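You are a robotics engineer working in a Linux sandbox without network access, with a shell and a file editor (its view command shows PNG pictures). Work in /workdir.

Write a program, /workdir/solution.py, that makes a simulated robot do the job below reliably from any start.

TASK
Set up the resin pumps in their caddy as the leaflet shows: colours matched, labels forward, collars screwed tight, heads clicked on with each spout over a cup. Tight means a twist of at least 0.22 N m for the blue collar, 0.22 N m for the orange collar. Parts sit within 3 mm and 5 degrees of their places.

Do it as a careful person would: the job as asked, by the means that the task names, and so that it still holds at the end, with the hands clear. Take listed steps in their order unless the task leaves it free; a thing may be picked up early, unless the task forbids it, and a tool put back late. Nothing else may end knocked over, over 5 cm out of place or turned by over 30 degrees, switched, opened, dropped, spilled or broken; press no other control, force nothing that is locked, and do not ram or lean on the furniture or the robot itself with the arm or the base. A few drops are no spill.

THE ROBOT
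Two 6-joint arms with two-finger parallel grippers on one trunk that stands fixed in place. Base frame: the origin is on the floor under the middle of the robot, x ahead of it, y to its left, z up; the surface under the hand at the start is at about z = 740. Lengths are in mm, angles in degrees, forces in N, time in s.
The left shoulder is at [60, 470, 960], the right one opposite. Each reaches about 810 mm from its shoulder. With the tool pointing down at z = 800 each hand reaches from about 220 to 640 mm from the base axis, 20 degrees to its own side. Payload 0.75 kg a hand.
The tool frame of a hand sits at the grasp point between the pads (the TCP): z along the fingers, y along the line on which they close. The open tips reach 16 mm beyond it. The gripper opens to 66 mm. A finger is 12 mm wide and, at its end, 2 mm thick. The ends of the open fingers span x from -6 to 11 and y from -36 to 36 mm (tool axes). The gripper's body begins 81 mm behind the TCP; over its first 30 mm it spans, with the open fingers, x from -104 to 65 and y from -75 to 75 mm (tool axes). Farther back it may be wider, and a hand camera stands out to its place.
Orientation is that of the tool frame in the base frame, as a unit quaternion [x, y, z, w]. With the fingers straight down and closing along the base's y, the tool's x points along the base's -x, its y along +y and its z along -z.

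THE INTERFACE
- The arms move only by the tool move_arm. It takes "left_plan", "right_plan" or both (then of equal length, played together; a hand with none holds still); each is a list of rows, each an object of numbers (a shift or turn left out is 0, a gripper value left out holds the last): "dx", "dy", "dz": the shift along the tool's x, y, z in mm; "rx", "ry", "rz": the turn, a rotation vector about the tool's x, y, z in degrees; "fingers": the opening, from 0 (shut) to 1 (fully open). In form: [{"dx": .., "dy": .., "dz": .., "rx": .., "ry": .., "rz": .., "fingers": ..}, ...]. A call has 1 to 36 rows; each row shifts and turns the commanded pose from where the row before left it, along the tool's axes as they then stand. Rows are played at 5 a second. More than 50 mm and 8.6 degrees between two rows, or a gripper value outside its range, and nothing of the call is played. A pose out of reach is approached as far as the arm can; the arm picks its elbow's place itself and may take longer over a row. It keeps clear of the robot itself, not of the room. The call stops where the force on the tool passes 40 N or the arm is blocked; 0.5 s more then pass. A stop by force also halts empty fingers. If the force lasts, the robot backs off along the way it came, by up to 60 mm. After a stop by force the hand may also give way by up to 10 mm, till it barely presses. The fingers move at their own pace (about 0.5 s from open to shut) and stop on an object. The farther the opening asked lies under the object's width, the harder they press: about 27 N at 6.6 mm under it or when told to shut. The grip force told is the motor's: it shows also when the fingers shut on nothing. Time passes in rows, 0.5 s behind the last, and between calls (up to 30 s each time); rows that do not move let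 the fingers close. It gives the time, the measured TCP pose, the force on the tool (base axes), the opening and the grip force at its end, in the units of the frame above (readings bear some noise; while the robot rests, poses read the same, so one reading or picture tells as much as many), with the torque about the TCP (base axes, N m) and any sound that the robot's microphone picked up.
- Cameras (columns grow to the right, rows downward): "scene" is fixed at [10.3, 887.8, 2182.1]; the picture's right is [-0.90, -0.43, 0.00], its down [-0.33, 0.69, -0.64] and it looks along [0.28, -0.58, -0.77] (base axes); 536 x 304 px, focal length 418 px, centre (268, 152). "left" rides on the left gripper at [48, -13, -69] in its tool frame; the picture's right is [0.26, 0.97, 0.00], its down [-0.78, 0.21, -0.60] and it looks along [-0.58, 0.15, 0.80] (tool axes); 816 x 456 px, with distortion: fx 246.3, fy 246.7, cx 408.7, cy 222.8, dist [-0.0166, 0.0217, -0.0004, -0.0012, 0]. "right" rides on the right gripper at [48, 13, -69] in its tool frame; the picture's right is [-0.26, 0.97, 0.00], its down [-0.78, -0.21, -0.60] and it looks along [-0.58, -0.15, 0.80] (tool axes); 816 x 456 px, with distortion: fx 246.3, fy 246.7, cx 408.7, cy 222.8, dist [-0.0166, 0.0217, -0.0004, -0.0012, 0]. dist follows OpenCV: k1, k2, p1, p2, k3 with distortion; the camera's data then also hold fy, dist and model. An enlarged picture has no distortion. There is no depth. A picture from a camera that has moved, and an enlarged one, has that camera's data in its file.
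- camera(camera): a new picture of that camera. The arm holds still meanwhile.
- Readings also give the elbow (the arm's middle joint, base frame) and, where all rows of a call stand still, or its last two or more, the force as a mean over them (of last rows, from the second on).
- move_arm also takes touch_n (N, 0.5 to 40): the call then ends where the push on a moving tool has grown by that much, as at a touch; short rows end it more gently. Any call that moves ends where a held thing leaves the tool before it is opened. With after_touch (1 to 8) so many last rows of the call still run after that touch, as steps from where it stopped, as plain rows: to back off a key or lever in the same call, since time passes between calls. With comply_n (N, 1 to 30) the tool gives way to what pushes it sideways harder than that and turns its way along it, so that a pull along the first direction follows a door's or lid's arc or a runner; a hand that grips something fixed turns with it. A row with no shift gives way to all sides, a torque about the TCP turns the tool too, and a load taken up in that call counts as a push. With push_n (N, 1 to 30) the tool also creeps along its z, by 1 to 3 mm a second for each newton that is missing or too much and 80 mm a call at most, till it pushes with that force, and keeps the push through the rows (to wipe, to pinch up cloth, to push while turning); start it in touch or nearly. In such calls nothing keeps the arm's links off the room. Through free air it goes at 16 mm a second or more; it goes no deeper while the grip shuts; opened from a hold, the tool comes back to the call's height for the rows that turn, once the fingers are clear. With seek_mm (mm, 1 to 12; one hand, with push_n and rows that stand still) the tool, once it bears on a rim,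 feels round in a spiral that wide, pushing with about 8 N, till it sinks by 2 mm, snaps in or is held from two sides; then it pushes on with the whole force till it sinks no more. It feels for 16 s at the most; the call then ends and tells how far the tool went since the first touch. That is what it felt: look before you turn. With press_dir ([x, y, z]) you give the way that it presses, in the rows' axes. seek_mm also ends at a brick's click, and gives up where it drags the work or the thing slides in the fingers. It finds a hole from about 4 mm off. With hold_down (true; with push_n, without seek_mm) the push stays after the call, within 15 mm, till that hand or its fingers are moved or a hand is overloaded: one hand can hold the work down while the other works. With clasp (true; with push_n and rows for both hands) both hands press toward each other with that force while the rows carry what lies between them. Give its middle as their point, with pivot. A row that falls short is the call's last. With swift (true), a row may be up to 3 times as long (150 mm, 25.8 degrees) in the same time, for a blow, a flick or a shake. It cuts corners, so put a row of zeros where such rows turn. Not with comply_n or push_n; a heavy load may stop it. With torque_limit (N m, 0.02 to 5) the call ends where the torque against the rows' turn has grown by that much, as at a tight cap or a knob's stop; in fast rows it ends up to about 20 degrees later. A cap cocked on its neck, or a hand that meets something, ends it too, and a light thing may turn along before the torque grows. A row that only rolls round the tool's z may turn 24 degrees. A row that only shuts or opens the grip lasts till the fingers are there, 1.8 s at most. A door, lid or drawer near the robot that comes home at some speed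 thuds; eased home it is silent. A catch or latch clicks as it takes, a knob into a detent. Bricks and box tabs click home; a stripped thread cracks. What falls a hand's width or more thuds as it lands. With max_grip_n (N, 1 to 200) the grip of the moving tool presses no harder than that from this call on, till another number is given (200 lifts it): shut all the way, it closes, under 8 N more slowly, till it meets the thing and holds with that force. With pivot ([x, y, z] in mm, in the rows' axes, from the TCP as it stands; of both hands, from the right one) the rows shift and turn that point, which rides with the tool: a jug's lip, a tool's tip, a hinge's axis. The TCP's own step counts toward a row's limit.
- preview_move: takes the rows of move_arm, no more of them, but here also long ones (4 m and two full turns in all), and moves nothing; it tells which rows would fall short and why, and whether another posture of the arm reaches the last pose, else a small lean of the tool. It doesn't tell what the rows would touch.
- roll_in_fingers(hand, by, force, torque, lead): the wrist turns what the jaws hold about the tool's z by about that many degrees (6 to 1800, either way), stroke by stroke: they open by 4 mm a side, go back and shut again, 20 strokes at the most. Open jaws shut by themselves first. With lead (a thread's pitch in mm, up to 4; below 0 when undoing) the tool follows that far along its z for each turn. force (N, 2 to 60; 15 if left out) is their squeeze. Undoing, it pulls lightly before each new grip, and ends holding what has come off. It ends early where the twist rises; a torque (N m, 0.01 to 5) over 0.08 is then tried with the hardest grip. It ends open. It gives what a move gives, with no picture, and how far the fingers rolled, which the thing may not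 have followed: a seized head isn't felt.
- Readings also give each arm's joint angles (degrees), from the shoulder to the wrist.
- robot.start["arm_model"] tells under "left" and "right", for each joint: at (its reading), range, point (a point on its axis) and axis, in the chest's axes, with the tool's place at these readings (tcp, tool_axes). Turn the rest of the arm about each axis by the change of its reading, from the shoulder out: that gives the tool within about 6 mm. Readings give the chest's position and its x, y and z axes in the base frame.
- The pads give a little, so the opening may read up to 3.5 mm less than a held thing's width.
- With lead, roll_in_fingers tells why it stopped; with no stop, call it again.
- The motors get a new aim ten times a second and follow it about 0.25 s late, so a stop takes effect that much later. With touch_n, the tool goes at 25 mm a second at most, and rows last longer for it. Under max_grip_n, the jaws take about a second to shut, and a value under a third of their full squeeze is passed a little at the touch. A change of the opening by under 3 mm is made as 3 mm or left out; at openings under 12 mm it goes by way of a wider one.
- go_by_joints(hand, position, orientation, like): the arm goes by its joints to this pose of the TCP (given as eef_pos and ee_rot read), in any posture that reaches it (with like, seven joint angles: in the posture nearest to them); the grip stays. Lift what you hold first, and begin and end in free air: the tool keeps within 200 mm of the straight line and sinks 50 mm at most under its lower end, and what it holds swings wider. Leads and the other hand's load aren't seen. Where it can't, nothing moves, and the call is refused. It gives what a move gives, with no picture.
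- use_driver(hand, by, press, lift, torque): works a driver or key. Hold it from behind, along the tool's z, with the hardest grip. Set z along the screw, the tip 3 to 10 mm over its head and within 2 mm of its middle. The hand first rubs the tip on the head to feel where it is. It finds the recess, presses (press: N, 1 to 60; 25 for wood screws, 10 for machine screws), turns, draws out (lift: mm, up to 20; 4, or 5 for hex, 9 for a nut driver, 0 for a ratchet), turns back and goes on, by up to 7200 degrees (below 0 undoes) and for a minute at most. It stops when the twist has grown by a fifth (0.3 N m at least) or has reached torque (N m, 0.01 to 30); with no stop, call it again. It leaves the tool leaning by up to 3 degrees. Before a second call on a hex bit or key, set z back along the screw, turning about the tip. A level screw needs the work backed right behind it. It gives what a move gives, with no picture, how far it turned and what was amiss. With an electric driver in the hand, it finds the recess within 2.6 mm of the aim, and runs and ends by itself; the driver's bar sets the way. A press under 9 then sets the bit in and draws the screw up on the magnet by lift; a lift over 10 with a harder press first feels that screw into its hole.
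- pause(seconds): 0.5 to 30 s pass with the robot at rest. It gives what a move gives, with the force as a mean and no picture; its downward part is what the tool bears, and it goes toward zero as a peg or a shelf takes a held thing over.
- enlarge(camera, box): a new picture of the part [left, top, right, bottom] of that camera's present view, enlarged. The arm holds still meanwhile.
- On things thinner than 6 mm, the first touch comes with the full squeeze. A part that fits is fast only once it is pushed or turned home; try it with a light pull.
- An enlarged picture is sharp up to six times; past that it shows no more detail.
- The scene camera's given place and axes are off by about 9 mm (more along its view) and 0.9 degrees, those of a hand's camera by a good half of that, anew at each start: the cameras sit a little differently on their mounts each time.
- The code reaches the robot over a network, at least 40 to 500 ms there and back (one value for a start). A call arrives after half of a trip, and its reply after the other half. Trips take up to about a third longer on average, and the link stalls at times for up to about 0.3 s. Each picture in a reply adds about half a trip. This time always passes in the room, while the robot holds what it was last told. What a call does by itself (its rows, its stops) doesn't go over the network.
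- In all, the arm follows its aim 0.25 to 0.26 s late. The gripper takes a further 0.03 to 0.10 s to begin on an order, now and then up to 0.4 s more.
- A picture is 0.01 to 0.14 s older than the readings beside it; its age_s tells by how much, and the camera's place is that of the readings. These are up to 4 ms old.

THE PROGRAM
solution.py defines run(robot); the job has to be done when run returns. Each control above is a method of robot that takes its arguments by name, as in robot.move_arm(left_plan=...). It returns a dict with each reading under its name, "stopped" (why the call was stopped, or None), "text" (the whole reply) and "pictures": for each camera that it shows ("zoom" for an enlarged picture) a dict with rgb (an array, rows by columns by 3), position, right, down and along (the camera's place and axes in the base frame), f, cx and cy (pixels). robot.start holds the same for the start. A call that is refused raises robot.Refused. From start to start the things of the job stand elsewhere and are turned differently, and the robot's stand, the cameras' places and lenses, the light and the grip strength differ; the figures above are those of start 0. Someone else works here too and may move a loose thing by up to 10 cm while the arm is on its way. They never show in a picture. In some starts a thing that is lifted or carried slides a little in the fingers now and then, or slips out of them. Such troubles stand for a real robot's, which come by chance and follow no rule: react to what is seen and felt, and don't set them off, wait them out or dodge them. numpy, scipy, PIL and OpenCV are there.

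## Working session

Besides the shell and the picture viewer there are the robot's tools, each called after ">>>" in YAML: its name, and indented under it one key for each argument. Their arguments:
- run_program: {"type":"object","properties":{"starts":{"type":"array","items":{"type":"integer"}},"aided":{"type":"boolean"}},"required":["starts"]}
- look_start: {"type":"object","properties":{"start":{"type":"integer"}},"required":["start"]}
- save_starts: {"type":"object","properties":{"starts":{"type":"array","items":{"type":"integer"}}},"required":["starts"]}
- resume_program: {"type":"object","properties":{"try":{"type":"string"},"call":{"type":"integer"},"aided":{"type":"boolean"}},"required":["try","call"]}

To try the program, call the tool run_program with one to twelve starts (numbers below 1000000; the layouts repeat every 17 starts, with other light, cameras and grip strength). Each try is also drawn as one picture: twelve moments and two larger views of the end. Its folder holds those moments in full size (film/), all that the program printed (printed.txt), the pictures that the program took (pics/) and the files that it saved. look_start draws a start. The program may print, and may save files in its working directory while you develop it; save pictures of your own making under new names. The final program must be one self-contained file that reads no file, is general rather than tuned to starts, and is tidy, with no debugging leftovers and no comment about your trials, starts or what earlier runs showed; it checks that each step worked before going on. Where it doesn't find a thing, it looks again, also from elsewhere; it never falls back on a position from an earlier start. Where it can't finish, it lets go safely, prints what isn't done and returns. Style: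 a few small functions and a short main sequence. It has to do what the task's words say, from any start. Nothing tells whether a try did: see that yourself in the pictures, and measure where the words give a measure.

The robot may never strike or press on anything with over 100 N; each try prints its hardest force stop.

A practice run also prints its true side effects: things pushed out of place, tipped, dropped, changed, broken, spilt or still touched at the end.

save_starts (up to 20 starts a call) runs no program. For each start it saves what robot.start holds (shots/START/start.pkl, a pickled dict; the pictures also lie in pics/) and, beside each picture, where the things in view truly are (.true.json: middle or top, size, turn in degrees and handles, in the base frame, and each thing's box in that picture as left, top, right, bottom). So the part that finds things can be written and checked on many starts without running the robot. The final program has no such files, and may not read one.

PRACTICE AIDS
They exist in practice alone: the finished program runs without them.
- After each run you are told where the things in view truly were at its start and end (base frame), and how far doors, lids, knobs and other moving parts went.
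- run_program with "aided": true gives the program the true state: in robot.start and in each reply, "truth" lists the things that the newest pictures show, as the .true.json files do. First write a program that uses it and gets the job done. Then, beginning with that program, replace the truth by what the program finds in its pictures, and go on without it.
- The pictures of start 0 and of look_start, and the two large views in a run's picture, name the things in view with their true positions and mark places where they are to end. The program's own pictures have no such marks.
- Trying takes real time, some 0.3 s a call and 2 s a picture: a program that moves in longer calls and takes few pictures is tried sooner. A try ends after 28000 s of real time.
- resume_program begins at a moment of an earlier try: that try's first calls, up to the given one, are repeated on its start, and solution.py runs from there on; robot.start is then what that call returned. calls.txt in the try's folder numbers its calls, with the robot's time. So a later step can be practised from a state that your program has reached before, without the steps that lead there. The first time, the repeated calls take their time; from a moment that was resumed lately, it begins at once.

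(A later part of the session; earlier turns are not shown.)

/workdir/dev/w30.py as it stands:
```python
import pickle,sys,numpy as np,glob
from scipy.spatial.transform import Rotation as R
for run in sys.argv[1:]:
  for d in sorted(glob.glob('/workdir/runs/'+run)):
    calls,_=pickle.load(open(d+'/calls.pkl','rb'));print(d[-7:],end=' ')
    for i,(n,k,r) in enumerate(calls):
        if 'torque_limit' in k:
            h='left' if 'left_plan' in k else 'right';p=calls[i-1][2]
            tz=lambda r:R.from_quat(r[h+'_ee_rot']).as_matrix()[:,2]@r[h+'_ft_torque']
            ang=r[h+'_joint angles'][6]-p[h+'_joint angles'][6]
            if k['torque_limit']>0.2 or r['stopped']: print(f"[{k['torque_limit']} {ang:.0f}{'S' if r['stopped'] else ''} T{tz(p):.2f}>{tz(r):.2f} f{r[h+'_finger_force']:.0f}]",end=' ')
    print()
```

```bash
cd /workdir; ./build.sh dev; cat dev/hook.py; cat src/z_main.py
```

```text
2565 solution.py

# ======================= development hooks (not part of the final program)
import pickle, time, traceback, sys
np.set_printoptions(precision=1, suppress=True, linewidth=200)
DEV = dict(log=open("log.txt", "w"), n=0, truth={}, t0=time.time(), time=0, calls=0)
def log(*a):
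    print(f"[{DEV['calls']} t{DEV['time']:.0f}]", *a, file=DEV["log"], flush=True)
def snapshot():
    out = []
    for f in world.frames:
        d = {k: v for k, v in f.__dict__.items() if k in ("local", "known", "colour", "kind", "errors", "readings", "to_joints", "leftover", "opening", "grey", "labels", "name", "width", "lead", "play", "fast")}
        d["parent"] = world.frames.index(f.parent) if getattr(f, "parent", None) else None
        d["held"] = world.frames.index(f.held) if getattr(f, "held", None) else None
        out.append(d)
    return dict(frames=out, P=world.covariance.astype(np.float64), truth=dict(DEV["truth"]))
class Spy:
    def __init__(s, robot):
        s.robot, s.start, s.Refused = robot, robot.start, robot.Refused
        s.keep(robot.start)
    def keep(s, r):
        ts = r.get("truth") or []
        for name in {t["name"] for t in ts}:
            new = [t for t in ts if t["name"] == name]
            if name == "dosing cup" and len(new) == 1:
                old = DEV["truth"].get(name, [])
                new += sorted(old, key=lambda t: -norm(np.subtract(t["centre"], new[0]["centre"])))[:len(old) > 1 or (len(old) == 1 and norm(np.subtract(old[0]["centre"], new[0]["centre"])) > 30)]
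            DEV["truth"][name] = new
    def __getattr__(s, name):
        def call(**k):
            r = getattr(s.robot, name)(**k)
            if name == "preview_move":
                DEV["calls"] += 0; log("    preview", r["text"][:90]); return r
            DEV["calls"] += 1; DEV["time"] = r.get("time", DEV["time"]); s.keep(r); DEV["reply"] = r
            DEV.setdefault("all", []).append((name, k, {a: b for a, b in r.items() if a not in ("pictures", "truth")}))
            if name != "enlarge":
                h = k.get("hand") or ("left" if "left_plan" in k else "right")
                extra = " | ".join(l for l in r["text"].split("\n") if not l.startswith(("time", "left_", "right_", "chest", "picture", "scene", "Picture")) and "joints allow" not in l and "stops so far" not in l)[:700]
                log("   ", name, h, len(k.get(h + "_plan", ())), {a: b for a, b in k.items() if "plan" not in a}, r[h + "_eef_pos"], "F", r[h + "_force"], "w", r[h + "_gripper_width"], f"Tz {world.arms[h == 'right'].pose()[:3, 2] @ r[h + '_ft_torque']:.2f} q6 {r[h + '_joint angles'][6]}" * (DEV.get("tz", 0)), extra)
            return r
        return call
_photograph = photograph
def photograph(arm, points):
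    p = _photograph(arm, points); DEV["n"] += 1; p.n = DEV["n"]
    d = DEV["reply"]["pictures"]["zoom"]
    pickle.dump(dict(snapshot(), jpg=cv2.imencode(".jpg", np.ascontiguousarray(d["rgb"][..., ::-1]), [cv2.IMWRITE_JPEG_QUALITY, 96, cv2.IMWRITE_JPEG_SAMPLING_FACTOR, cv2.IMWRITE_JPEG_SAMPLING_FACTOR_444])[1], f=p.f, centre=p.centre, arm=arm.name, call=DEV["calls"]), open(f"p{p.n:03d}.pkl", "wb"))
    log("PIC", p.n, arm.name, "f", round(p.f))
    return p
TRUE_NAME = {"caddy": "pump caddy", "rack": "pump board", "board": "bottle board", "leaflet": "leaflet", "cup": "dosing cup", "blue cup": "dosing cup", "orange cup": "dosing cup", "blue bottle": "square resin bottle", "orange bottle": "square hardener bottle", "blue head": "blue pump head", "orange head": "orange pump head"}
def truth_error(thing, T=None):
    T = thing.pose() if T is None else T
    names = ["square resin bottle", "square hardener bottle"] if str(thing) == "bottle" else [TRUE_NAME.get(str(thing), str(thing))]
    ts = [t for n in names for t in DEV["truth"].get(n, [])]
    if not ts: return ""
    m = carry(T, thing.centre)[0]; t = min(ts, key=lambda t: norm(m - t["centre"]))
    return f"err {m - t['centre']} tilt {angle_between(T[:3, 2], UP):.0f}/{t['tilt']} yaw {yaw_of(T):.0f}/{t['yaw']:.0f}"
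_fine = fine_step
def fine_step(arm, point, move, *a, **k):
    if not k: log("      fine", np.array(move), f"z {carry(arm.pose(), point)[0, 2]:.1f}")
    return _fine(arm, point, move, *a, **k)
_fuse = World.fuse
def fuse(self, residual, noise):
    fit = getattr(residual, "__self__", None)
    if fit is None: return _fuse(self, residual, noise)
    s = fit.surprise(); _fuse(self, residual, noise)
    if fit.thing.kind != "hand": log("  fused", fit.thing, f"q {fit.quality:.2f} seen {fit.seen:.2f} chi {s:.0f}", truth_error(fit.thing))
World.fuse = fuse
def traced(name):
    f = globals()[name]
    def g(*a, **k):
        show = lambda v: getattr(v, "name", None) or (str(v) if isinstance(v, (Thing, str, int, float)) else "")
        t = time.process_time()
        if name in MARK: pickle.dump(snapshot(), open(f"s{DEV['calls']:03d}.pkl", "wb"))
        if name != "settle": log(">>", name, *[show(v) for v in a])
        try: r = f(*a, **k)
        except Trouble as e:
            log("!!", name, e); raise
        if name == "plan_transfer" and r[1] is None: log("<< plan none")
        elif name == "plan_transfer": log("<< plan", round(r[0], 1), r[1].arm.name, describe(r[1].grips, r[2]), r[3] and describe(r[1].grips, r[3]), r[4].pose()[:3, 3], f"cpu {time.process_time() - t:.1f}")
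        elif name in ("ease_down", "settle", "refit"): log("<<", name, r if r is None else round(r, 1))
        return r
    globals()[name] = g
_misplacement, _spin, _vague, _recover = misplacement, spin, size_up, recover
def misplacement(thing, place):
    r = _misplacement(thing, place); log("SITS", thing, np.array(r)); return r
def spin(arm, angle, pace, sink=0.0, **k):
    a = arm.readings[5]; r = _spin(arm, angle, pace, sink, **k)
    if k: log("ROLL", round(arm.readings[5] - a), k["torque_limit"], r)
    return r
def size_up(arm, place, directions):
    r = _vague(arm, place, directions); log("SITS vague", arm.held, vagueness(arm.held, place.base)); return r
def recover():
    if not isinstance(sys.exc_info()[1], Trouble): log("\n" + traceback.format_exc())
    return _recover()
def describe(g, k):
    T = g.poses[k]; return f"w{g.widths[k[1]]} h{k[0] * 15} lean{angle_between(T[:3, 2], -UP) * (1 if T[2, 0] < 0 else -1):.0f} at{T[:3, 3]}"
MARK = ("bring_caddy", "install", "tighten", "click_on", "aim_spout")
for name in MARK + ("plan_transfer", "pick_up", "hand_over", "set_down", "locate", "let_go", "settle", "recover", "ease_down", "wiggle", "call_watcher", "refit", "drag_caddy", "scan", "draw_out"):
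    if name in globals(): traced(name)
def resume(robot, path):
    """world as it was at a mark of an earlier try"""
    robot.start["pictures"] = dict(robot.start.get("pictures") or {})
    for n in ("left", "right"):
        if n not in robot.start["pictures"]: robot.start["pictures"][n] = dict(rgb=np.zeros((456, 816, 3), np.uint8), f=246.3, cx=408.7, cy=222.8)
    furnish(robot); d = pickle.loads(path)
    for p in world.all("pump"): p.seats[world.one("rack")] = shift(*RACK_HOLE[p.colour])
    for f, v in zip(world.frames, d["frames"]):
        v = dict(v); p, h = v.pop("parent"), v.pop("held"); f.__dict__.update(v)
        if isinstance(f, Arm): f.held = world.frames[h] if h else None; f.true_pose = None; f.hand.shape(hand_pieces(f.side, f.opening))
        else: f.parent = world.frames[p] if p is not None else None
    world.covariance = d["P"].copy(); world.one("rack").shape(rack_pieces()); DEV["truth"].update(d["truth"])
    for b in world.all("bottle"): b.shape(bottle_pieces(*label_of(b)))
    for arm in world.arms:
        if arm.name + "_joint angles" in robot.start: arm.note(robot.start)
_run = run
def run(robot):
    try: _run(Spy(robot))
    except Exception:
        log(traceback.format_exc()); print(traceback.format_exc()[-900:])
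    pickle.dump(snapshot(), open("end.pkl", "wb")); pickle.dump((DEV.get("all"), {a: b for a, b in robot.start.items() if a != "pictures"}), open("calls.pkl", "wb"))
    log("real", round(time.time() - DEV["t0"]), "cpu", round(time.process_time()))
def furnish(robot):
    """Sets up the arms and the things to be found."""
    world.begin(robot)
    world.arms += [Arm("left", 1), Arm("right", -1)]
    world.things += [Thing("caddy", caddy_pieces()), Thing("leaflet", leaflet_pieces()),
                     Thing("rack", rack_pieces(*COLOURS)), Thing("board", board_pieces())]
    for colour in COLOURS:
        world.things += [Thing("bottle", bottle_pieces()), Thing("pump", pump_pieces(colour), colour),
                         Thing("collar", collar_pieces(colour), colour), Thing("head", head_pieces(colour), colour),
                         Thing("cup", cup_pieces())]


def fit_bottles():
    for bottle in sorted(world.all("bottle"), key=lambda bottle: bottle.middle()[0]):
        install(bottle)


def fit_cup(colour):
    """Sets the nearest free cup in a ring, and again if it has caught on the rim and leans."""
    ring = carry(world.one("caddy").pose(), (*RING[colour], 0))
    free = [cup for cup in world.all("cup") if cup.colour in (None, colour)]
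    cup = min(free, key=lambda cup: (cup.colour != colour, norm(cup.middle() - ring)))
    cup.colour = colour
    for _ in range(3):
        install(cup, colour)
        cup.loosen(spread(2, 10))
        locate(cup, 2)
        if sits(cup, place_for(cup, colour)):
            return
    raise Trouble(f"the {cup} does not stand upright in its ring")


def look_over():
    """Sees that the later steps have left spouts and cups as they should be."""
    for colour in COLOURS:
        fit_head(world.one("head", colour))
    for colour in COLOURS:
        fit_cup(colour)


def leaflet_steps():
    """What is to be done, in the order of the leaflet."""
    steps = [("bottles in their pockets", fit_bottles)]
    steps += [(f"{colour} pump in its bottle", fit_pump, world.one("pump", colour)) for colour in COLOURS]
    steps += [(f"{colour} collar tight", fit_collar, world.one("collar", colour)) for colour in COLOURS]
    steps += [(f"{colour} head clicked on", fit_head, world.one("head", colour)) for colour in COLOURS]
    return steps + [(f"cup under the {colour} spout", fit_cup, colour) for colour in COLOURS] + [("last look", look_over)]


def run(robot):
    furnish(robot)
    todo = [("finding the parts", survey), ("caddy within reach", bring_caddy)] + leaflet_steps()
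    while todo and attempt(*todo[0][1:]):
        todo.pop(0)
    for arm in world.arms:
        attempt(park, arm)
    print("Not done: " + ", ".join(step[0] for step in todo) if todo else "All done.")
```

>>> run_program:
  starts: [78,68,42,80,81,82,83,84,85,86,87,88]
  aided: true

```text
start 78: the program ran to its end; ended at 1497 s after 756 calls; force stops 0; side effects: none; picture: runs/043_start78/film.png
truly, at the start (base frame, mm): pump caddy middle [547.0, -99.0, 760.0], turned -93.0 degrees; square resin bottle middle [470.0, 165.0, 812.0], turned -145.0 degrees; blue pump middle [589.0, -403.0, 830.0], turned -86.0 degrees; dosing cup middle [405.0, 74.0, 769.0], turned 103.0 degrees; square hardener bottle middle [552.0, 252.0, 812.0], turned 139.0 degrees; orange pump middle [584.0, -323.0, 830.0], turned -86.0 degrees; dosing cup middle [438.0, 281.0, 756.0], turned -168.0 degrees; blue collar middle [619.0, -269.0, 754.0], turned -168.0 degrees; blue pump head middle [412.0, -385.0, 758.0], turned 19.0 degrees; orange collar middle [399.0, -290.0, 757.0], turned 70.0 degrees; orange pump head middle [558.0, -497.0, 753.0], turned 20.0 degrees; pump board middle [512.0, -368.0, 806.0], turned -86.0 degrees; bottle board middle [501.0, 157.0, 744.0], turned -80.0 degrees
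truly, at the end (base frame, mm): pump caddy middle [319.0, -70.0, 760.0], turned -179.0 degrees; square resin bottle middle [375.0, -97.0, 820.0], turned 180.0 degrees; dosing cup middle [374.0, -36.0, 777.0], turned 44.0 degrees; square hardener bottle middle [264.0, -98.0, 820.0], turned 180.0 degrees; dosing cup middle [264.0, -37.0, 777.0], turned 25.0 degrees; blue collar middle [375.0, -97.0, 880.0], turned -164.0 degrees; blue pump head middle [373.0, -70.0, 921.0], turned -177.0 degrees; orange collar middle [264.0, -98.0, 880.0], turned 20.0 degrees; orange pump head middle [263.0, -72.0, 921.0], turned -180.0 degrees; pump board middle [511.0, -369.0, 806.0], turned -86.0 degrees
All done.

start 68: the program ran to its end; ended at 1519 s after 822 calls; force stops 0; side effects: none; picture: runs/043_start68/film.png
truly, at the start (base frame, mm): pump caddy middle [482.0, -96.0, 760.0], turned -165.0 degrees; square resin bottle middle [627.0, 120.0, 812.0], turned -43.0 degrees; blue pump middle [621.0, -404.0, 830.0], turned -87.0 degrees; dosing cup middle [490.0, 148.0, 769.0], turned -107.0 degrees; square hardener bottle middle [512.0, 238.0, 812.0], turned -83.0 degrees; orange pump middle [616.0, -324.0, 830.0], turned -87.0 degrees; dosing cup middle [399.0, 272.0, 756.0], turned 65.0 degrees; blue collar middle [421.0, -298.0, 754.0], turned 157.0 degrees; blue pump head middle [514.0, -355.0, 771.0], turned 93.0 degrees; orange collar middle [432.0, -445.0, 755.0], turned 174.0 degrees; orange pump head middle [537.0, -470.0, 753.0], turned -111.0 degrees; bottle board middle [531.0, 173.0, 744.0], turned -97.0 degrees; pump board middle [543.0, -368.0, 806.0], turned -87.0 degrees
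truly, at the end (base frame, mm): pump caddy middle [328.0, -69.0, 760.0], turned -179.0 degrees; square resin bottle middle [384.0, -97.0, 820.0], turned -178.0 degrees; dosing cup middle [385.0, -35.0, 777.0], turned -166.0 degrees; square hardener bottle middle [274.0, -98.0, 820.0], turned -180.0 degrees; dosing cup middle [275.0, -37.0, 777.0], turned 117.0 degrees; blue collar middle [384.0, -97.0, 880.0], turned -41.0 degrees; blue pump head middle [384.0, -70.0, 920.0], turned 178.0 degrees; orange collar middle [274.0, -98.0, 880.0], turned -74.0 degrees; orange pump head middle [273.0, -71.0, 921.0], turned -179.0 degrees; pump board middle [542.0, -369.0, 806.0], turned -86.0 degrees
All done.

start 42: the program ran to its end; ended at 1485 s after 848 calls; force stops 0; side effects: none; picture: runs/043_start42/film.png
truly, at the start (base frame, mm): pump caddy middle [518.0, -95.0, 760.0], turned -90.0 degrees; square resin bottle middle [599.0, 62.0, 812.0], turned 75.0 degrees; blue pump middle [587.0, -401.0, 830.0], turned -91.0 degrees; dosing cup middle [472.0, 66.0, 769.0], turned -104.0 degrees; square hardener bottle middle [531.0, 345.0, 768.0], turned -89.0 degrees; orange pump middle [589.0, -321.0, 830.0], turned -91.0 degrees; dosing cup middle [371.0, 257.0, 756.0], turned -96.0 degrees; blue collar middle [406.0, -361.0, 757.0], turned -135.0 degrees; blue pump head middle [514.0, -355.0, 768.0], turned -118.0 degrees; orange collar middle [465.0, -261.0, 757.0], turned 126.0 degrees; orange pump head middle [427.0, -524.0, 752.0], turned 102.0 degrees; pump board middle [513.0, -360.0, 806.0], turned -91.0 degrees; bottle board middle [518.0, 150.0, 744.0], turned -90.0 degrees
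truly, at the end (base frame, mm): pump caddy middle [326.0, -70.0, 760.0], turned 178.0 degrees; square resin bottle middle [380.0, -100.0, 820.0], turned 177.0 degrees; dosing cup middle [383.0, -39.0, 777.0], turned -166.0 degrees; square hardener bottle middle [270.0, -96.0, 820.0], turned 177.0 degrees; dosing cup middle [273.0, -36.0, 777.0], turned 44.0 degrees; blue collar middle [380.0, -100.0, 880.0], turned 172.0 degrees; blue pump head middle [381.0, -74.0, 921.0], turned 179.0 degrees; orange collar middle [270.0, -96.0, 880.0], turned 152.0 degrees; orange pump head middle [271.0, -71.0, 921.0], turned 177.0 degrees; pump board middle [513.0, -360.0, 806.0], turned -91.0 degrees
the caddy is not where it was
the left arm was stopped: stopped in row 4 (left hand): the held thing left the tool; the commanded pose is now the measured one
All done.

start 80: the program ran to its end; ended at 1583 s after 773 calls; force stops 0; side effects: none; picture: runs/043_start80/film.png
truly, at the start (base frame, mm): pump caddy middle [535.0, -36.0, 760.0], turned -26.0 degrees; square resin bottle middle [582.0, 136.0, 812.0], turned -72.0 degrees; blue pump middle [616.0, -315.0, 830.0], turned -90.0 degrees; dosing cup middle [378.0, 155.0, 756.0], turned 98.0 degrees; square hardener bottle middle [642.0, 384.0, 768.0], turned -25.0 degrees; orange pump middle [616.0, -235.0, 830.0], turned -90.0 degrees; dosing cup middle [500.0, 252.0, 769.0], turned 73.0 degrees; blue collar middle [551.0, -210.0, 757.0], turned -90.0 degrees; blue pump head middle [513.0, -260.0, 771.0], turned 90.0 degrees; orange collar middle [460.0, -204.0, 757.0], turned -122.0 degrees; orange pump head middle [525.0, -361.0, 753.0], turned 148.0 degrees; bottle board middle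 [518.0, 200.0, 744.0], turned -90.0 degrees; pump board middle [541.0, -275.0, 806.0], turned -90.0 degrees
truly, at the end (base frame, mm): pump caddy middle [337.0, -84.0, 760.0], turned -179.0 degrees; square resin bottle middle [393.0, -111.0, 820.0], turned 180.0 degrees; dosing cup middle [393.0, -51.0, 777.0], turned -171.0 degrees; square hardener bottle middle [282.0, -113.0, 820.0], turned 179.0 degrees; dosing cup middle [281.0, -49.0, 777.0], turned 48.0 degrees; blue collar middle [393.0, -111.0, 880.0], turned -95.0 degrees; blue pump head middle [392.0, -85.0, 921.0], turned -178.0 degrees; orange collar middle [282.0, -113.0, 880.0], turned -101.0 degrees; orange pump head middle [283.0, -87.0, 921.0], turned 178.0 degrees; pump board middle [537.0, -290.0, 806.0], turned -87.0 degrees; bottle board middle [518.0, 200.0, 744.0], turned -90.0 degrees
All done.

start 81: the program ran to its end; ended at 1482 s after 756 calls; force stops 0; side effects: none; picture: runs/043_start81/film.png
truly, at the start (base frame, mm): pump caddy middle [541.0, -92.0, 760.0], turned -98.0 degrees; square resin bottle middle [488.0, 94.0, 812.0], turned 40.0 degrees; blue pump middle [595.0, -388.0, 830.0], turned -89.0 degrees; dosing cup middle [540.0, 197.0, 769.0], turned -46.0 degrees; square hardener bottle middle [626.0, 258.0, 812.0], turned 126.0 degrees; orange pump middle [593.0, -308.0, 830.0], turned -89.0 degrees; dosing cup middle [390.0, 258.0, 756.0], turned -87.0 degrees; blue collar middle [399.0, -403.0, 754.0], turned 63.0 degrees; blue pump head middle [478.0, -346.0, 758.0], turned 170.0 degrees; orange collar middle [455.0, -263.0, 757.0], turned 99.0 degrees; orange pump head middle [562.0, -456.0, 755.0], turned 55.0 degrees;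 bottle board middle [539.0, 169.0, 744.0], turned -85.0 degrees; pump board middle [519.0, -350.0, 806.0], turned -89.0 degrees
truly, at the end (base frame, mm): pump caddy middle [338.0, -88.0, 760.0], turned -178.0 degrees; square resin bottle middle [395.0, -114.0, 820.0], turned -179.0 degrees; blue pump middle [394.0, -114.0, 842.0], turned -59.0 degrees; dosing cup middle [391.0, -54.0, 777.0], turned -61.0 degrees; square hardener bottle middle [285.0, -118.0, 820.0], turned -178.0 degrees; dosing cup middle [283.0, -57.0, 777.0], turned 24.0 degrees; blue collar middle [395.0, -114.0, 880.0], turned -172.0 degrees; blue pump head middle [394.0, -87.0, 921.0], turned -179.0 degrees; orange collar middle [285.0, -118.0, 880.0], turned -156.0 degrees; orange pump head middle [284.0, -92.0, 921.0], turned -178.0 degrees; pump board middle [519.0, -350.0, 806.0], turned -89.0 degrees
All done.

start 82: the program ran to its end; ended at 1790 s after 856 calls; force stops 0; side effects: none; picture: runs/043_start82/film.png
truly, at the start (base frame, mm): pump caddy middle [564.0, -98.0, 760.0], turned -110.0 degrees; square resin bottle middle [593.0, 120.0, 812.0], turned -13.0 degrees; blue pump middle [605.0, -387.0, 830.0], turned -81.0 degrees; dosing cup middle [407.0, 82.0, 769.0], turned -62.0 degrees; square hardener bottle middle [603.0, 245.0, 812.0], turned 53.0 degrees; orange pump middle [593.0, -308.0, 830.0], turned -81.0 degrees; dosing cup middle [499.0, 251.0, 769.0], turned 75.0 degrees; blue collar middle [545.0, -366.0, 757.0], turned 169.0 degrees; blue pump head middle [619.0, -442.0, 753.0], turned 125.0 degrees; orange collar middle [456.0, -304.0, 757.0], turned -81.0 degrees; orange pump head middle [463.0, -448.0, 758.0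], turned -112.0 degrees; bottle board middle [505.0, 156.0, 744.0], turned -88.0 degrees; pump board middle [525.0, -359.0, 806.0], turned -81.0 degrees
truly, at the end (base frame, mm): pump caddy middle [331.0, -88.0, 760.0], turned -176.0 degrees; square resin bottle middle [388.0, -111.0, 820.0], turned -177.0 degrees; dosing cup middle [386.0, -51.0, 777.0], turned -82.0 degrees; square hardener bottle middle [279.0, -119.0, 820.0], turned -177.0 degrees; orange pump middle [278.0, -119.0, 842.0], turned -71.0 degrees; dosing cup middle [274.0, -57.0, 777.0], turned 26.0 degrees; blue collar middle [388.0, -111.0, 880.0], turned -62.0 degrees; blue pump head middle [387.0, -86.0, 921.0], turned -177.0 degrees; orange collar middle [279.0, -119.0, 880.0], turned -163.0 degrees; orange pump head middle [277.0, -92.0, 921.0], turned -177.0 degrees; pump board middle [525.0, -359.0, 806.0], turned -81.0 degrees
All done.

start 83: the program ran to its end; ended at 1598 s after 830 calls; force stops 0; side effects: none; picture: runs/043_start83/film.png
truly, at the start (base frame, mm): pump caddy middle [517.0, -94.0, 760.0], turned -91.0 degrees; square resin bottle middle [668.0, 106.0, 791.0], turned -91.0 degrees; blue pump middle [603.0, -383.0, 830.0], turned -90.0 degrees; dosing cup middle [484.0, 243.0, 769.0], turned -18.0 degrees; square hardener bottle middle [614.0, 188.0, 812.0], turned -86.0 degrees; orange pump middle [602.0, -303.0, 830.0], turned -90.0 degrees; dosing cup middle [531.0, 63.0, 769.0], turned -89.0 degrees; blue collar middle [635.0, -234.0, 753.0], turned -159.0 degrees; blue pump head middle [357.0, -311.0, 752.0], turned 144.0 degrees; orange collar middle [592.0, -436.0, 757.0], turned 109.0 degrees; orange pump head middle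 [505.0, -456.0, 752.0], turned 31.0 degrees; pump board middle [528.0, -343.0, 806.0], turned -90.0 degrees
truly, at the end (base frame, mm): pump caddy middle [324.0, -80.0, 760.0], turned 178.0 degrees; square resin bottle middle [378.0, -110.0, 820.0], turned 178.0 degrees; dosing cup middle [271.0, -46.0, 777.0], turned -51.0 degrees; square hardener bottle middle [269.0, -107.0, 820.0], turned 178.0 degrees; dosing cup middle [381.0, -48.0, 777.0], turned -175.0 degrees; blue collar middle [378.0, -110.0, 880.0], turned -20.0 degrees; blue pump head middle [378.0, -85.0, 921.0], turned 178.0 degrees; orange collar middle [269.0, -107.0, 880.0], turned -13.0 degrees; orange pump head middle [269.0, -81.0, 921.0], turned 179.0 degrees; pump board middle [531.0, -344.0, 806.0], turned -88.0 degrees
the blue cup cannot be set down as it is held
All done.

start 84: the program ran to its end; ended at 1490 s after 836 calls; force stops 0; side effects: none; picture: runs/043_start84/film.png
truly, at the start (base frame, mm): pump caddy middle [503.0, -78.0, 760.0], turned 170.0 degrees; square resin bottle middle [496.0, 193.0, 812.0], turned -126.0 degrees; blue pump middle [624.0, -395.0, 830.0], turned -92.0 degrees; dosing cup middle [516.0, 83.0, 769.0], turned -123.0 degrees; square hardener bottle middle [590.0, 238.0, 812.0], turned -140.0 degrees; orange pump middle [626.0, -315.0, 830.0], turned -92.0 degrees; dosing cup middle [384.0, 135.0, 756.0], turned -75.0 degrees; blue collar middle [559.0, -343.0, 757.0], turned -42.0 degrees; blue pump head middle [391.0, -250.0, 752.0], turned -18.0 degrees; orange collar middle [432.0, -375.0, 754.0], turned -140.0 degrees; orange pump head middle [510.0, -446.0, 754.0], turned 43.0 degrees; pump board middle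 [550.0, -353.0, 806.0], turned -92.0 degrees; bottle board middle [525.0, 152.0, 744.0], turned -92.0 degrees
truly, at the end (base frame, mm): pump caddy middle [329.0, -72.0, 760.0], turned 175.0 degrees; square resin bottle middle [381.0, -105.0, 820.0], turned 174.0 degrees; dosing cup middle [277.0, -34.0, 777.0], turned -155.0 degrees; square hardener bottle middle [272.0, -95.0, 820.0], turned 175.0 degrees; orange pump middle [272.0, -96.0, 842.0], turned -80.0 degrees; dosing cup middle [386.0, -44.0, 777.0], turned -34.0 degrees; blue collar middle [381.0, -105.0, 880.0], turned 100.0 degrees; blue pump head middle [384.0, -79.0, 921.0], turned 174.0 degrees; orange collar middle [272.0, -95.0, 880.0], turned 24.0 degrees; orange pump head middle [274.0, -70.0, 921.0], turned 174.0 degrees; pump board middle [550.0, -353.0, 806.0], turned -92.0 degrees
the right arm was stopped: stopped in row 4 (right hand): the held thing left the tool; the commanded pose is now the measured one
the orange cup cannot be set down as it is held
All done.

start 85: the program ran to its end; ended at 1423 s after 776 calls; force stops 0; side effects: none; picture: runs/043_start85/film.png
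truly, at the start (base frame, mm): pump caddy middle [482.0, -96.0, 760.0], turned -165.0 degrees; square resin bottle middle [627.0, 120.0, 812.0], turned -43.0 degrees; blue pump middle [621.0, -404.0, 830.0], turned -87.0 degrees; dosing cup middle [490.0, 148.0, 769.0], turned -107.0 degrees; square hardener bottle middle [512.0, 238.0, 812.0], turned -83.0 degrees; orange pump middle [616.0, -324.0, 830.0], turned -87.0 degrees; dosing cup middle [399.0, 272.0, 756.0], turned 65.0 degrees; blue collar middle [421.0, -298.0, 754.0], turned 157.0 degrees; blue pump head middle [514.0, -355.0, 771.0], turned 93.0 degrees; orange collar middle [432.0, -445.0, 755.0], turned 174.0 degrees; orange pump head middle [537.0, -470.0, 753.0], turned -111.0 degrees; pump board middle [543.0, -368.0, 806.0], turned -87.0 degrees; bottle board middle [531.0, 173.0, 744.0], turned -97.0 degrees
truly, at the end (base frame, mm): pump caddy middle [331.0, -78.0, 760.0], turned 179.0 degrees; square resin bottle middle [386.0, -106.0, 820.0], turned 179.0 degrees; dosing cup middle [388.0, -45.0, 777.0], turned -172.0 degrees; square hardener bottle middle [276.0, -105.0, 820.0], turned 178.0 degrees; dosing cup middle [276.0, -44.0, 777.0], turned 111.0 degrees; blue collar middle [386.0, -106.0, 880.0], turned 88.0 degrees; blue pump head middle [385.0, -80.0, 921.0], turned -179.0 degrees; orange collar middle [276.0, -105.0, 880.0], turned -77.0 degrees; orange pump head middle [276.0, -80.0, 921.0], turned 179.0 degrees; pump board middle [541.0, -370.0, 806.0], turned -86.0 degrees
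All done.

start 86: the program ran to its end; ended at 1810 s after 887 calls; force stops 0; side effects: none; picture: runs/043_start86/film.png
truly, at the start (base frame, mm): pump caddy middle [535.0, -86.0, 760.0], turned -87.0 degrees; square resin bottle middle [691.0, 128.0, 768.0], turned -94.0 degrees; blue pump middle [540.0, -423.0, 830.0], turned -98.0 degrees; dosing cup middle [372.0, 95.0, 756.0], turned 79.0 degrees; square hardener bottle middle [417.0, 208.0, 812.0], turned 36.0 degrees; orange pump middle [551.0, -344.0, 830.0], turned -98.0 degrees; dosing cup middle [494.0, 193.0, 769.0], turned 168.0 degrees; blue collar middle [495.0, -413.0, 757.0], turned -9.0 degrees; blue pump head middle [327.0, -396.0, 753.0], turned -77.0 degrees; orange collar middle [400.0, -319.0, 757.0], turned 132.0 degrees; orange pump head middle [398.0, -522.0, 752.0], turned -107.0 degrees; bottle board middle [516.0, 150.0, 744.0], turned -91.0 degrees; pump board middle [471.0, -373.0, 806.0], turned -98.0 degrees
truly, at the end (base frame, mm): pump caddy middle [336.0, -76.0, 760.0], turned -179.0 degrees; square resin bottle middle [391.0, -103.0, 820.0], turned -180.0 degrees; dosing cup middle [390.0, -41.0, 777.0], turned 160.0 degrees; square hardener bottle middle [282.0, -104.0, 820.0], turned 180.0 degrees; dosing cup middle [283.0, -42.0, 777.0], turned 122.0 degrees; blue collar middle [391.0, -103.0, 880.0], turned 49.0 degrees; blue pump head middle [392.0, -77.0, 921.0], turned 180.0 degrees; orange collar middle [282.0, -104.0, 880.0], turned 13.0 degrees; orange pump head middle [282.0, -78.0, 921.0], turned -180.0 degrees; pump board middle [471.0, -373.0, 806.0], turned -98.0 degrees
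All done.

start 87: the program ran to its end; ended at 1573 s after 861 calls; force stops 0; side effects: none; picture: runs/043_start87/film.png
truly, at the start (base frame, mm): pump caddy middle [625.0, -94.0, 760.0], turned -103.0 degrees; square resin bottle middle [670.0, 126.0, 812.0], turned 176.0 degrees; blue pump middle [643.0, -387.0, 830.0], turned -93.0 degrees; dosing cup middle [456.0, 58.0, 769.0], turned -93.0 degrees; square hardener bottle middle [609.0, 238.0, 812.0], turned -110.0 degrees; orange pump middle [647.0, -308.0, 830.0], turned -93.0 degrees; dosing cup middle [497.0, 142.0, 769.0], turned 81.0 degrees; blue collar middle [634.0, -446.0, 757.0], turned 133.0 degrees; blue pump head middle [501.0, -327.0, 758.0], turned -123.0 degrees; orange collar middle [459.0, -250.0, 754.0], turned -85.0 degrees; orange pump head middle [558.0, -413.0, 758.0], turned 108.0 degrees; bottle board middle [562.0, 154.0, 744.0], turned -90.0 degrees
truly, at the end (base frame, mm): pump caddy middle [329.0, -71.0, 760.0], turned 180.0 degrees; square resin bottle middle [383.0, -100.0, 820.0], turned 179.0 degrees; dosing cup middle [385.0, -39.0, 777.0], turned -151.0 degrees; square hardener bottle middle [273.0, -100.0, 820.0], turned 179.0 degrees; dosing cup middle [275.0, -35.0, 777.0], turned -5.0 degrees; blue collar middle [383.0, -100.0, 880.0], turned 170.0 degrees; blue pump head middle [384.0, -74.0, 921.0], turned 179.0 degrees; orange collar middle [273.0, -100.0, 880.0], turned -146.0 degrees; orange pump head middle [274.0, -74.0, 921.0], turned 179.0 degrees; pump board middle [570.0, -343.0, 806.0], turned -93.0 degrees
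the orange collar is not where it was
All done.

start 88: the program ran to its end; ended at 1983 s after 886 calls; force stops 0; side effects: none; picture: runs/043_start88/film.png
truly, at the start (base frame, mm): pump caddy middle [537.0, -101.0, 760.0], turned -89.0 degrees; square resin bottle middle [479.0, 187.0, 812.0], turned 87.0 degrees; blue pump middle [598.0, -381.0, 830.0], turned -86.0 degrees; dosing cup middle [462.0, 64.0, 769.0], turned -40.0 degrees; square hardener bottle middle [619.0, 232.0, 812.0], turned 50.0 degrees; orange pump middle [594.0, -301.0, 830.0], turned -86.0 degrees; dosing cup middle [371.0, 195.0, 756.0], turned 50.0 degrees; blue collar middle [421.0, -449.0, 754.0], turned -71.0 degrees; blue pump head middle [501.0, -381.0, 760.0], turned -71.0 degrees; orange collar middle [514.0, -271.0, 757.0], turned -67.0 degrees; orange pump head middle [496.0, -408.0, 771.0], turned 94.0 degrees; bottle board middle [507.0, 154.0, 744.0], turned -97.0 degrees; pump board middle [521.0, -346.0, 806.0], turned -86.0 degrees
truly, at the end (base frame, mm): pump caddy middle [332.0, -76.0, 760.0], turned -179.0 degrees; square resin bottle middle [387.0, -103.0, 820.0], turned -179.0 degrees; dosing cup middle [388.0, -42.0, 777.0], turned -94.0 degrees; square hardener bottle middle [277.0, -105.0, 820.0], turned -179.0 degrees; dosing cup middle [278.0, -44.0, 777.0], turned 82.0 degrees; blue collar middle [387.0, -103.0, 880.0], turned 165.0 degrees; blue pump head middle [386.0, -77.0, 921.0], turned -177.0 degrees; orange collar middle [277.0, -105.0, 880.0], turned 37.0 degrees; orange pump head middle [278.0, -79.0, 921.0], turned 178.0 degrees; pump board middle [521.0, -346.0, 806.0], turned -86.0 degrees
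All done.
```

```bash
cd /workdir; dev/brief 043 2>&1 | cut -c1-220 | head -90; python3 dev/w30.py '043_*' 2>&1 | tail -40
```

```text
043_start42 [73] !! drag_caddy the caddy is not where it was; [153] replan orange bottle  8; [215] LEFT; [215] !! set_down the left arm was stopped: stopped in row 4 (left hand): the held thing left the tool; the command
043_start68 [200] replan blue bottle  8; [602] heard: pop; [666] again orange head  8; calls 821 drags 1
043_start78 [81] STOP  arm was blocked; the commanded pose is now the measured one; [310] replan blue collar  8; [310] replan blue collar  0; [310] replan blue collar  -4; [310] >> draw_out blue collar; [323] again blue 
043_start80 calls 773 drags 2
043_start81 [139] replan blue bottle  8; calls 756 drags 1
043_start82 [81] LEFT; [151] replan blue bottle  8; [241] replan bottle  8; [272] replan orange bottle  8; calls 855 drags 2
043_start83 [100] STOP  arm was blocked; the commanded pose is now the measured one; [351] replan blue collar  8; [351] replan blue collar  0; [351] replan blue collar  -4; [701] !! set_down the blue cup cannot be set do
043_start84 [502] LEFT; [502] !! hand_over the right arm was stopped: stopped in row 4 (right hand): the held thing left the tool; the commanded pose is now the measured one; [502] LEFT; [502] !! install the right arm wa
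043_start85 [199] replan blue bottle  8; calls 776 drags 1
043_start86 [86] STOP  arm was blocked; the commanded pose is now the measured one; [175] replan orange bottle  8; [641] again blue head  8; calls 885 drags 2
043_start87 [112] LEFT; [128] LEFT; [147] STOP  arm was blocked; the commanded pose is now the measured one; [523] !! tighten the orange collar is not where it was; calls 859 drags 5
043_start88 [170] replan blue bottle  8; [264] replan bottle  8; [299] replan orange bottle  8; calls 885 drags 2
start42 [0.15 24S T0.01>0.13 f24] [0.3 3S T0.08>0.03 f26] [0.15 18S T-0.03>0.09 f26] [0.3 4S T0.03>0.07 f26] 
start68 [0.15 18S T0.08>0.14 f33] [0.3 2S T0.01>0.04 f33] [0.15 19S T0.03>0.14 f33] [0.3 2S T-0.01>-0.01 f33] 
start78 [0.15 23S T-0.07>0.16 f32] [0.3 2S T0.09>-0.03 f33] [0.15 17S T0.14>0.14 f33] [0.3 4S T-0.03>-0.03 f33] 
start80 [0.15 20S T0.03>0.20 f25] [0.3 17S T-0.02>0.15 f23] [0.15 76S T-0.08>0.25 f25] [0.3 6S T-0.04>0.02 f25] 
start81 [0.15 18S T-0.03>0.17 f33] [0.3 14S T0.03>-0.05 f30] [0.15 12S T0.04>0.24 f32] [0.3 9S T0.03>-0.04 f31] 
start82 [0.15 23S T-0.01>0.17 f33] [0.3 2S T-0.06>0.14 f32] [0.15 17S T-0.07>0.22 f33] [0.3 12S T0.01>-0.00 f33] 
start83 [0.15 13S T0.04>0.22 f32] [0.3 10S T0.14>0.09 f32] [0.15 192S T0.09>0.36 f30] [0.3 14S T0.12>-0.03 f29] 
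start84 [0.15 220S T-0.09>0.22 f30] [0.3 10S T0.05>0.12 f28] [0.15 14S T0.05>0.21 f31] [0.3 7S T0.17>0.07 f29] 
start85 [0.15 84S T-0.05>0.26 f25] [0.3 23 T0.12>-0.40 f25] [0.28 1S T0.13>0.04 f24] [0.15 20S T-0.03>0.19 f25] [0.3 17S T-0.02>0.12 f23] 
start86 [0.15 21S T-0.05>0.31 f33] [0.3 4S T-0.05>0.04 f33] [0.15 83S T-0.05>0.18 f33] [0.3 3S T0.15>0.01 f33] 
start87 [0.15 24S T-0.06>0.18 f27] [0.3 3S T0.03>0.07 f27] [0.15 24S T0.03>0.10 f27] [0.3 2S T0.11>0.06 f27] 
start88 [0.15 37S T0.07>0.16 f33] [0.3 5S T0.04>0.03 f33] [0.15 205S T-0.04>0.39 f32] [0.3 3S T0.02>-0.06 f33] 
```

View /workdir/runs/043_start84/film.png

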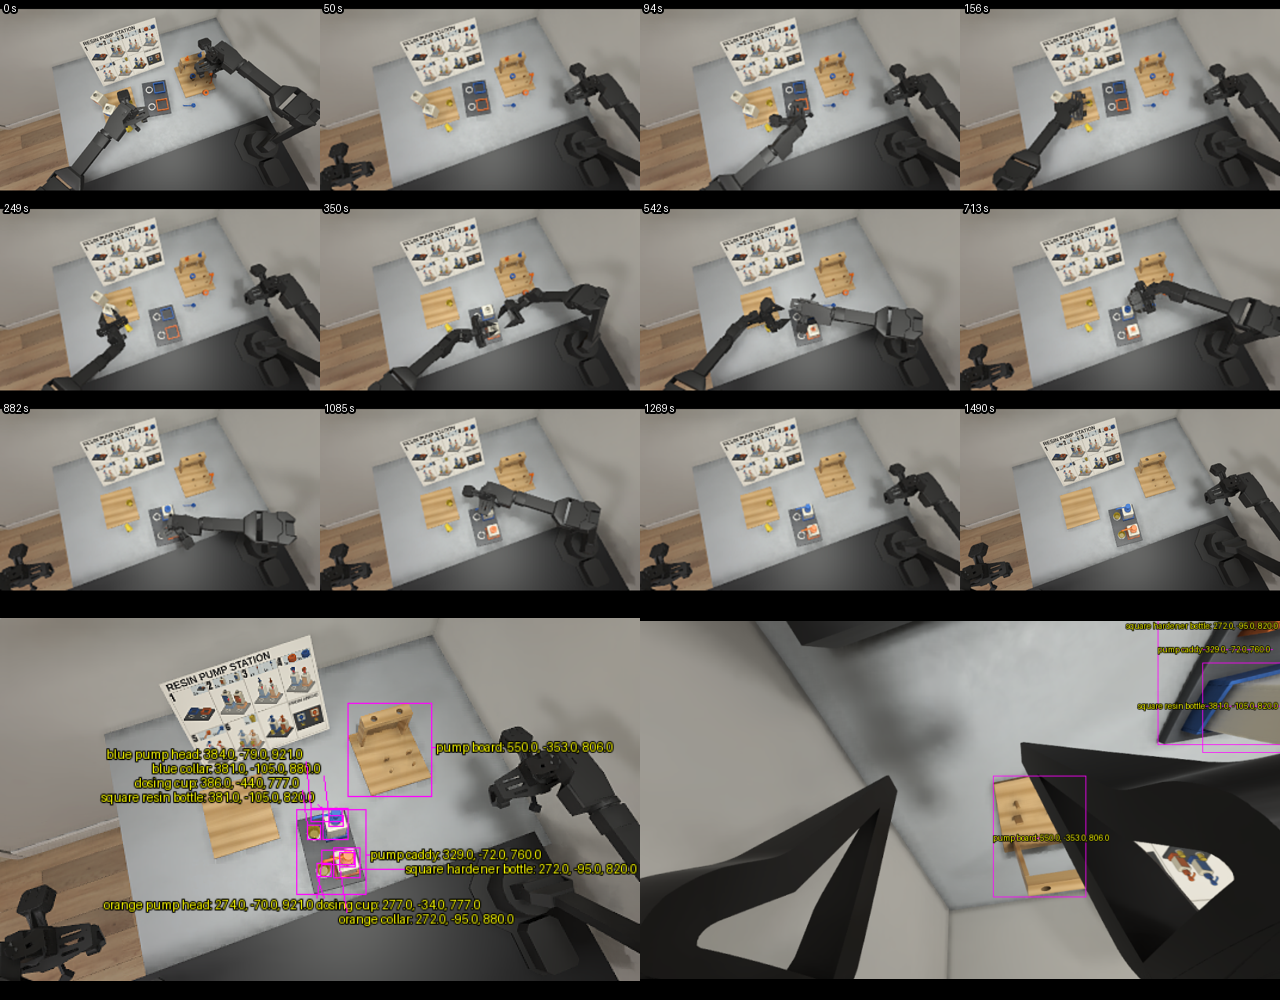

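```bash
cd /workdir; cat src/j_steps.py
```

```text
# ---------------------------------------------------------------- the steps of the leaflet

COLLAR_RESTING, COLLAR_HOME, COLLAR_GRIP, COLLAR_WIDTH = -3.7, -12.9, 15.0, 35.7
PITCH, STROKE = 3.0, 268
TWISTS = (0.3, 0.28, 0.26)  # N m; the lesser ones are for fingers that slip before the first
HEAD_HOME, HEAD_TOP = 24.0, 25.0


def learn_label(bottle):
    """Looks at a bottle from one side after another till its label shows."""
    directions = []
    while len(directions) < 4 and not label_of(bottle):
        view(bottle, 55, directions)
    return label_of(bottle)


def place_for(thing, colour):
    """Where the leaflet puts a thing; None for a bottle whose label does not show."""
    caddy = world.one("caddy")
    if thing.kind == "bottle":
        if not learn_label(thing):
            return None
        thing.colour, face = label_of(thing)
        return Place(thing, caddy, shift(*POCKET[thing.colour], CADDY_FLOOR) @ turn("z", -90 * face), (48, 34))
    if thing.kind == "cup":
        return Place(thing, caddy, shift(*RING[colour], CADDY_FLOOR), (32, 18))
    if thing.kind == "pump":
        return Place(thing, world.one("bottle", colour), shift(z=BOTTLE_HEIGHT), PUMP_HEIGHTS)
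    pump = world.one("pump", colour)
    if thing.kind == "collar":
        return Place(thing, pump, shift(z=COLLAR_RESTING), (54, 34, 16))
    forward = turn("z", yaw_of(caddy.pose()) - 90 - yaw_of(pump.pose()))
    return Place(thing, pump, shift(z=HEAD_HOME) @ forward, (32, 22))


def misplacement(thing, place):
    """How far a thing is from its place: aside and above in mm, tilted and turned in degrees."""
    T = inv(place.pose()) @ thing.pose()
    return norm(T[:2, 3]), T[2, 3], angle_between(T[:3, 2], UP), yaw_of(T) * (SYMMETRY[thing.kind] > 0)


def sits(thing, place):
    aside, above, tilted, turned = misplacement(thing, place)
    return aside < 4.5 and above < HEADROOM[thing.kind] and tilted < 8 and abs(turned) < 30


def centre_on(thing, base, doubt, height=None):
    """Takes a round thing to be upright on the axis of its base, at this height or as high as it was."""
    height = height or (inv(base.pose()) @ thing.pose())[2, 3]
    thing.put(likeness(thing, base.pose() @ shift(z=height), thing.pose()), doubt, base)


def install(thing, colour=None):
    """Brings a thing into its place and sees that it sits there."""
    for _ in range(5):
        locate(thing, 1)
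        place = place_for(thing, colour)
        if place and sits(thing, place):
            return thing.put(thing.pose(), spread(0.5, 0.5), place.base)
        carry_towards(thing, place)
    raise Trouble(f"the {thing} does not get to its place")


def from_above(thing, tool, width, headings=HEADINGS):
    """The arm, grip, width and posture with which a tool pose on a thing's axis is best reached."""
    grips, choices = Grips(tool[None], [width], 0.0, headings), []
    for arm in world.arms:
        options = Options(arm, thing, thing.pose(), 0, grips)
        choices += [(options.costs[grip] + abs(options.q[1][grip][5]) / 90, options, grip) for grip in options.ranked()]
    if not choices:
        raise Trouble(f"the {thing} cannot be reached from above")
    _, options, grip = min(choices, key=lambda choice: choice[0])
    return options.arm, thing, *grips.one(grip), options.q[0][grip]


def spin(arm, angle, pace, sink=0.0, **options):
    """Turns the tool about its axis by the last joint while it sinks by so much; gives why it stopped."""
    end = fine_step(arm, (0, 0, 0), -sink * UP, sinking=True) + angle * np.eye(6)[5]
    return follow(arm, np.linspace(arm.joints(), end, int(abs(angle) / 5) + 2)[1:], 35, pace, **options)


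def stroke(arm, collar, angle, pace, torque):
    """Takes a fresh grip on the collar and screws it on; tells whether it came to resist with this torque."""
    set_fingers(arm, opening_for(COLLAR_WIDTH))
    spin(arm, -STROKE / 2 - arm.readings[5], 8)
    goal = likeness(collar, collar.pose(), arm.pose() @ turn("y", 180)) @ shift(z=COLLAR_GRIP) @ turn("y", 180)
    settle(arm, goal, 2, tries=3)
    centre(arm, goal)
    set_fingers(arm, 0)
    if abs(arm.opening - COLLAR_WIDTH + 1) > 3:
        raise Trouble(f"the fingers have missed the {collar}")
    start, thread = arm.readings[5], max(collar.local[2, 3] - COLLAR_HOME, 0)
    stopped = spin(arm, angle, pace, min(angle * PITCH / 360, thread), torque_limit=torque)
    collar.local = shift(z=-min((arm.readings[5] - start) * PITCH / 360, thread)) @ collar.local
    return "torque" in (stopped or "")


def tighten(collar):
    """Screws a collar down till it resists, proves the twist slowly, and sees that it is all the way down."""
    arm, *grip = from_above(collar, shift(z=COLLAR_GRIP) @ turn("y", 180), COLLAR_WIDTH)
    bottle, pump = world.one("bottle", collar.colour), world.one("pump", collar.colour)
    close_on(arm, *grip)
    collar.put(shift(*collar.middle() - collar.centre), spread(1, 1), pump)
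    try:
        tight = any(stroke(arm, collar, STROKE, 8, 0.15) and any(stroke(arm, collar, 24, 1, torque) for torque in TWISTS)
                    for _ in range(8))
    finally:
        let_go(arm, opening_for(COLLAR_WIDTH))
        centre_on(collar, pump, (0.4, 0.4, 3, 3, 3, 3))
        bottle.loosen(2 * NUDGED)
    locate(collar, 2)
    _, above, tilted, _ = misplacement(collar, place_for(collar, collar.colour))
    if not tight or above + COLLAR_RESTING > COLLAR_HOME + 4.5 or tilted > 6:
        raise Trouble(f"the {collar} is not screwed tight")


def press_till_snap(arm, head):
    """Pushes straight down with the fingertips, harder and harder and rocking them in between, till the head snaps."""
    per_newton, force = -np.degrees(arm.screws(carry(arm.pose(), FINGERTIPS)[0])[2]) / 1000 / JOINT_STIFFNESS, 0
    for more in (20, 5, 5):
        if not head.fast:
            if strain_by(arm, more * per_newton):
                return
            force += more
        if not head.fast and wiggle(arm, FINGERTIPS):
            return
    strain_by(arm, -force * per_newton)


def click_on(head):
    """Presses a head onto its stem."""
    arm, _, grip, _, posture = from_above(head, shift(z=HEAD_TOP) @ turn("y", 180) @ shift(*-FINGERTIPS), 0)
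    approach(arm, head, grip, 15, posture)
    goal = shift(*carry(head.pose(), HEAD_TOP * UP)[0]) @ turn("z", yaw_of(arm.pose())) @ turn("x", 180) @ shift(*-FINGERTIPS)
    settle(arm, goal @ shift(z=-6), 2, tries=3)
    ease_down(arm, goal @ shift(z=3), FINGERTIPS, 5, loose=False)
    press_till_snap(arm, head)
    slide(arm, arm.pose() @ shift(z=-BACK_OFF))
    head.loosen(spread(1, 4))


def aim_spout(head):
    """Turns a head till its spout points at the ring."""
    for _ in range(5):
        head.loosen(spread(1, 3))
        locate(head, 2)
        turned = misplacement(head, place_for(head, head.colour))[3]
        if abs(turned) < (3 if head.fast else 2):
            return
        arm, *grip = from_above(head, shift(z=22) @ turn("y", 180), 26, [0, 180])
        close_on(arm, *grip)
        head.loosen(spread(1, 3))
        track(photograph(arm, head.marks(100, 12)), head)
        turned = misplacement(head, place_for(head, head.colour))[3]
        spin(arm, turned, 1)
        head.local = head.local @ turn("z", -turned)
        let_go(arm, opening_for(26))
    raise Trouble(f"the spout of the {head} does not stay over its ring")


def fit_pump(pump):
    install(pump, pump.colour)
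    centre_on(pump, pump.parent, spread(0.4, 0.4), BOTTLE_HEIGHT)


def fit_collar(collar):
    install(collar, collar.colour)
    tighten(collar)
    centre_on(collar, world.one("pump", collar.colour), spread(0.4, 0.4))
    collar.fast = True


def fit_head(head):
    """Sets a head on, aims it and clicks it home; one that pops loose while it is turned is clicked on again."""
    for _ in range(4):
        if not head.fast:
            install(head, head.colour)
            aim_spout(head)
        if not head.fast:
            click_on(head)
        aim_spout(head)
        if head.fast:
            return
    raise Trouble(f"the {head} does not click")


def bring_caddy():
    caddy = world.one("caddy")
    if not any(drag_caddy(caddy, leeway) for leeway in np.linspace(1, 1.8, 7)):
        raise Trouble("the caddy does not come within reach")
    world.one("rack").loosen(FLAT / 3)
    find_rack()
    check_loose_things()


def attempt(step, *arguments):
    """Does a step, and does it again from the beginning if it goes wrong; tells whether it worked."""
    for _ in range(4):
        try:
            step(*arguments)
            return True
        except Exception as trouble:
            print(trouble)
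                recover()
    return False
```

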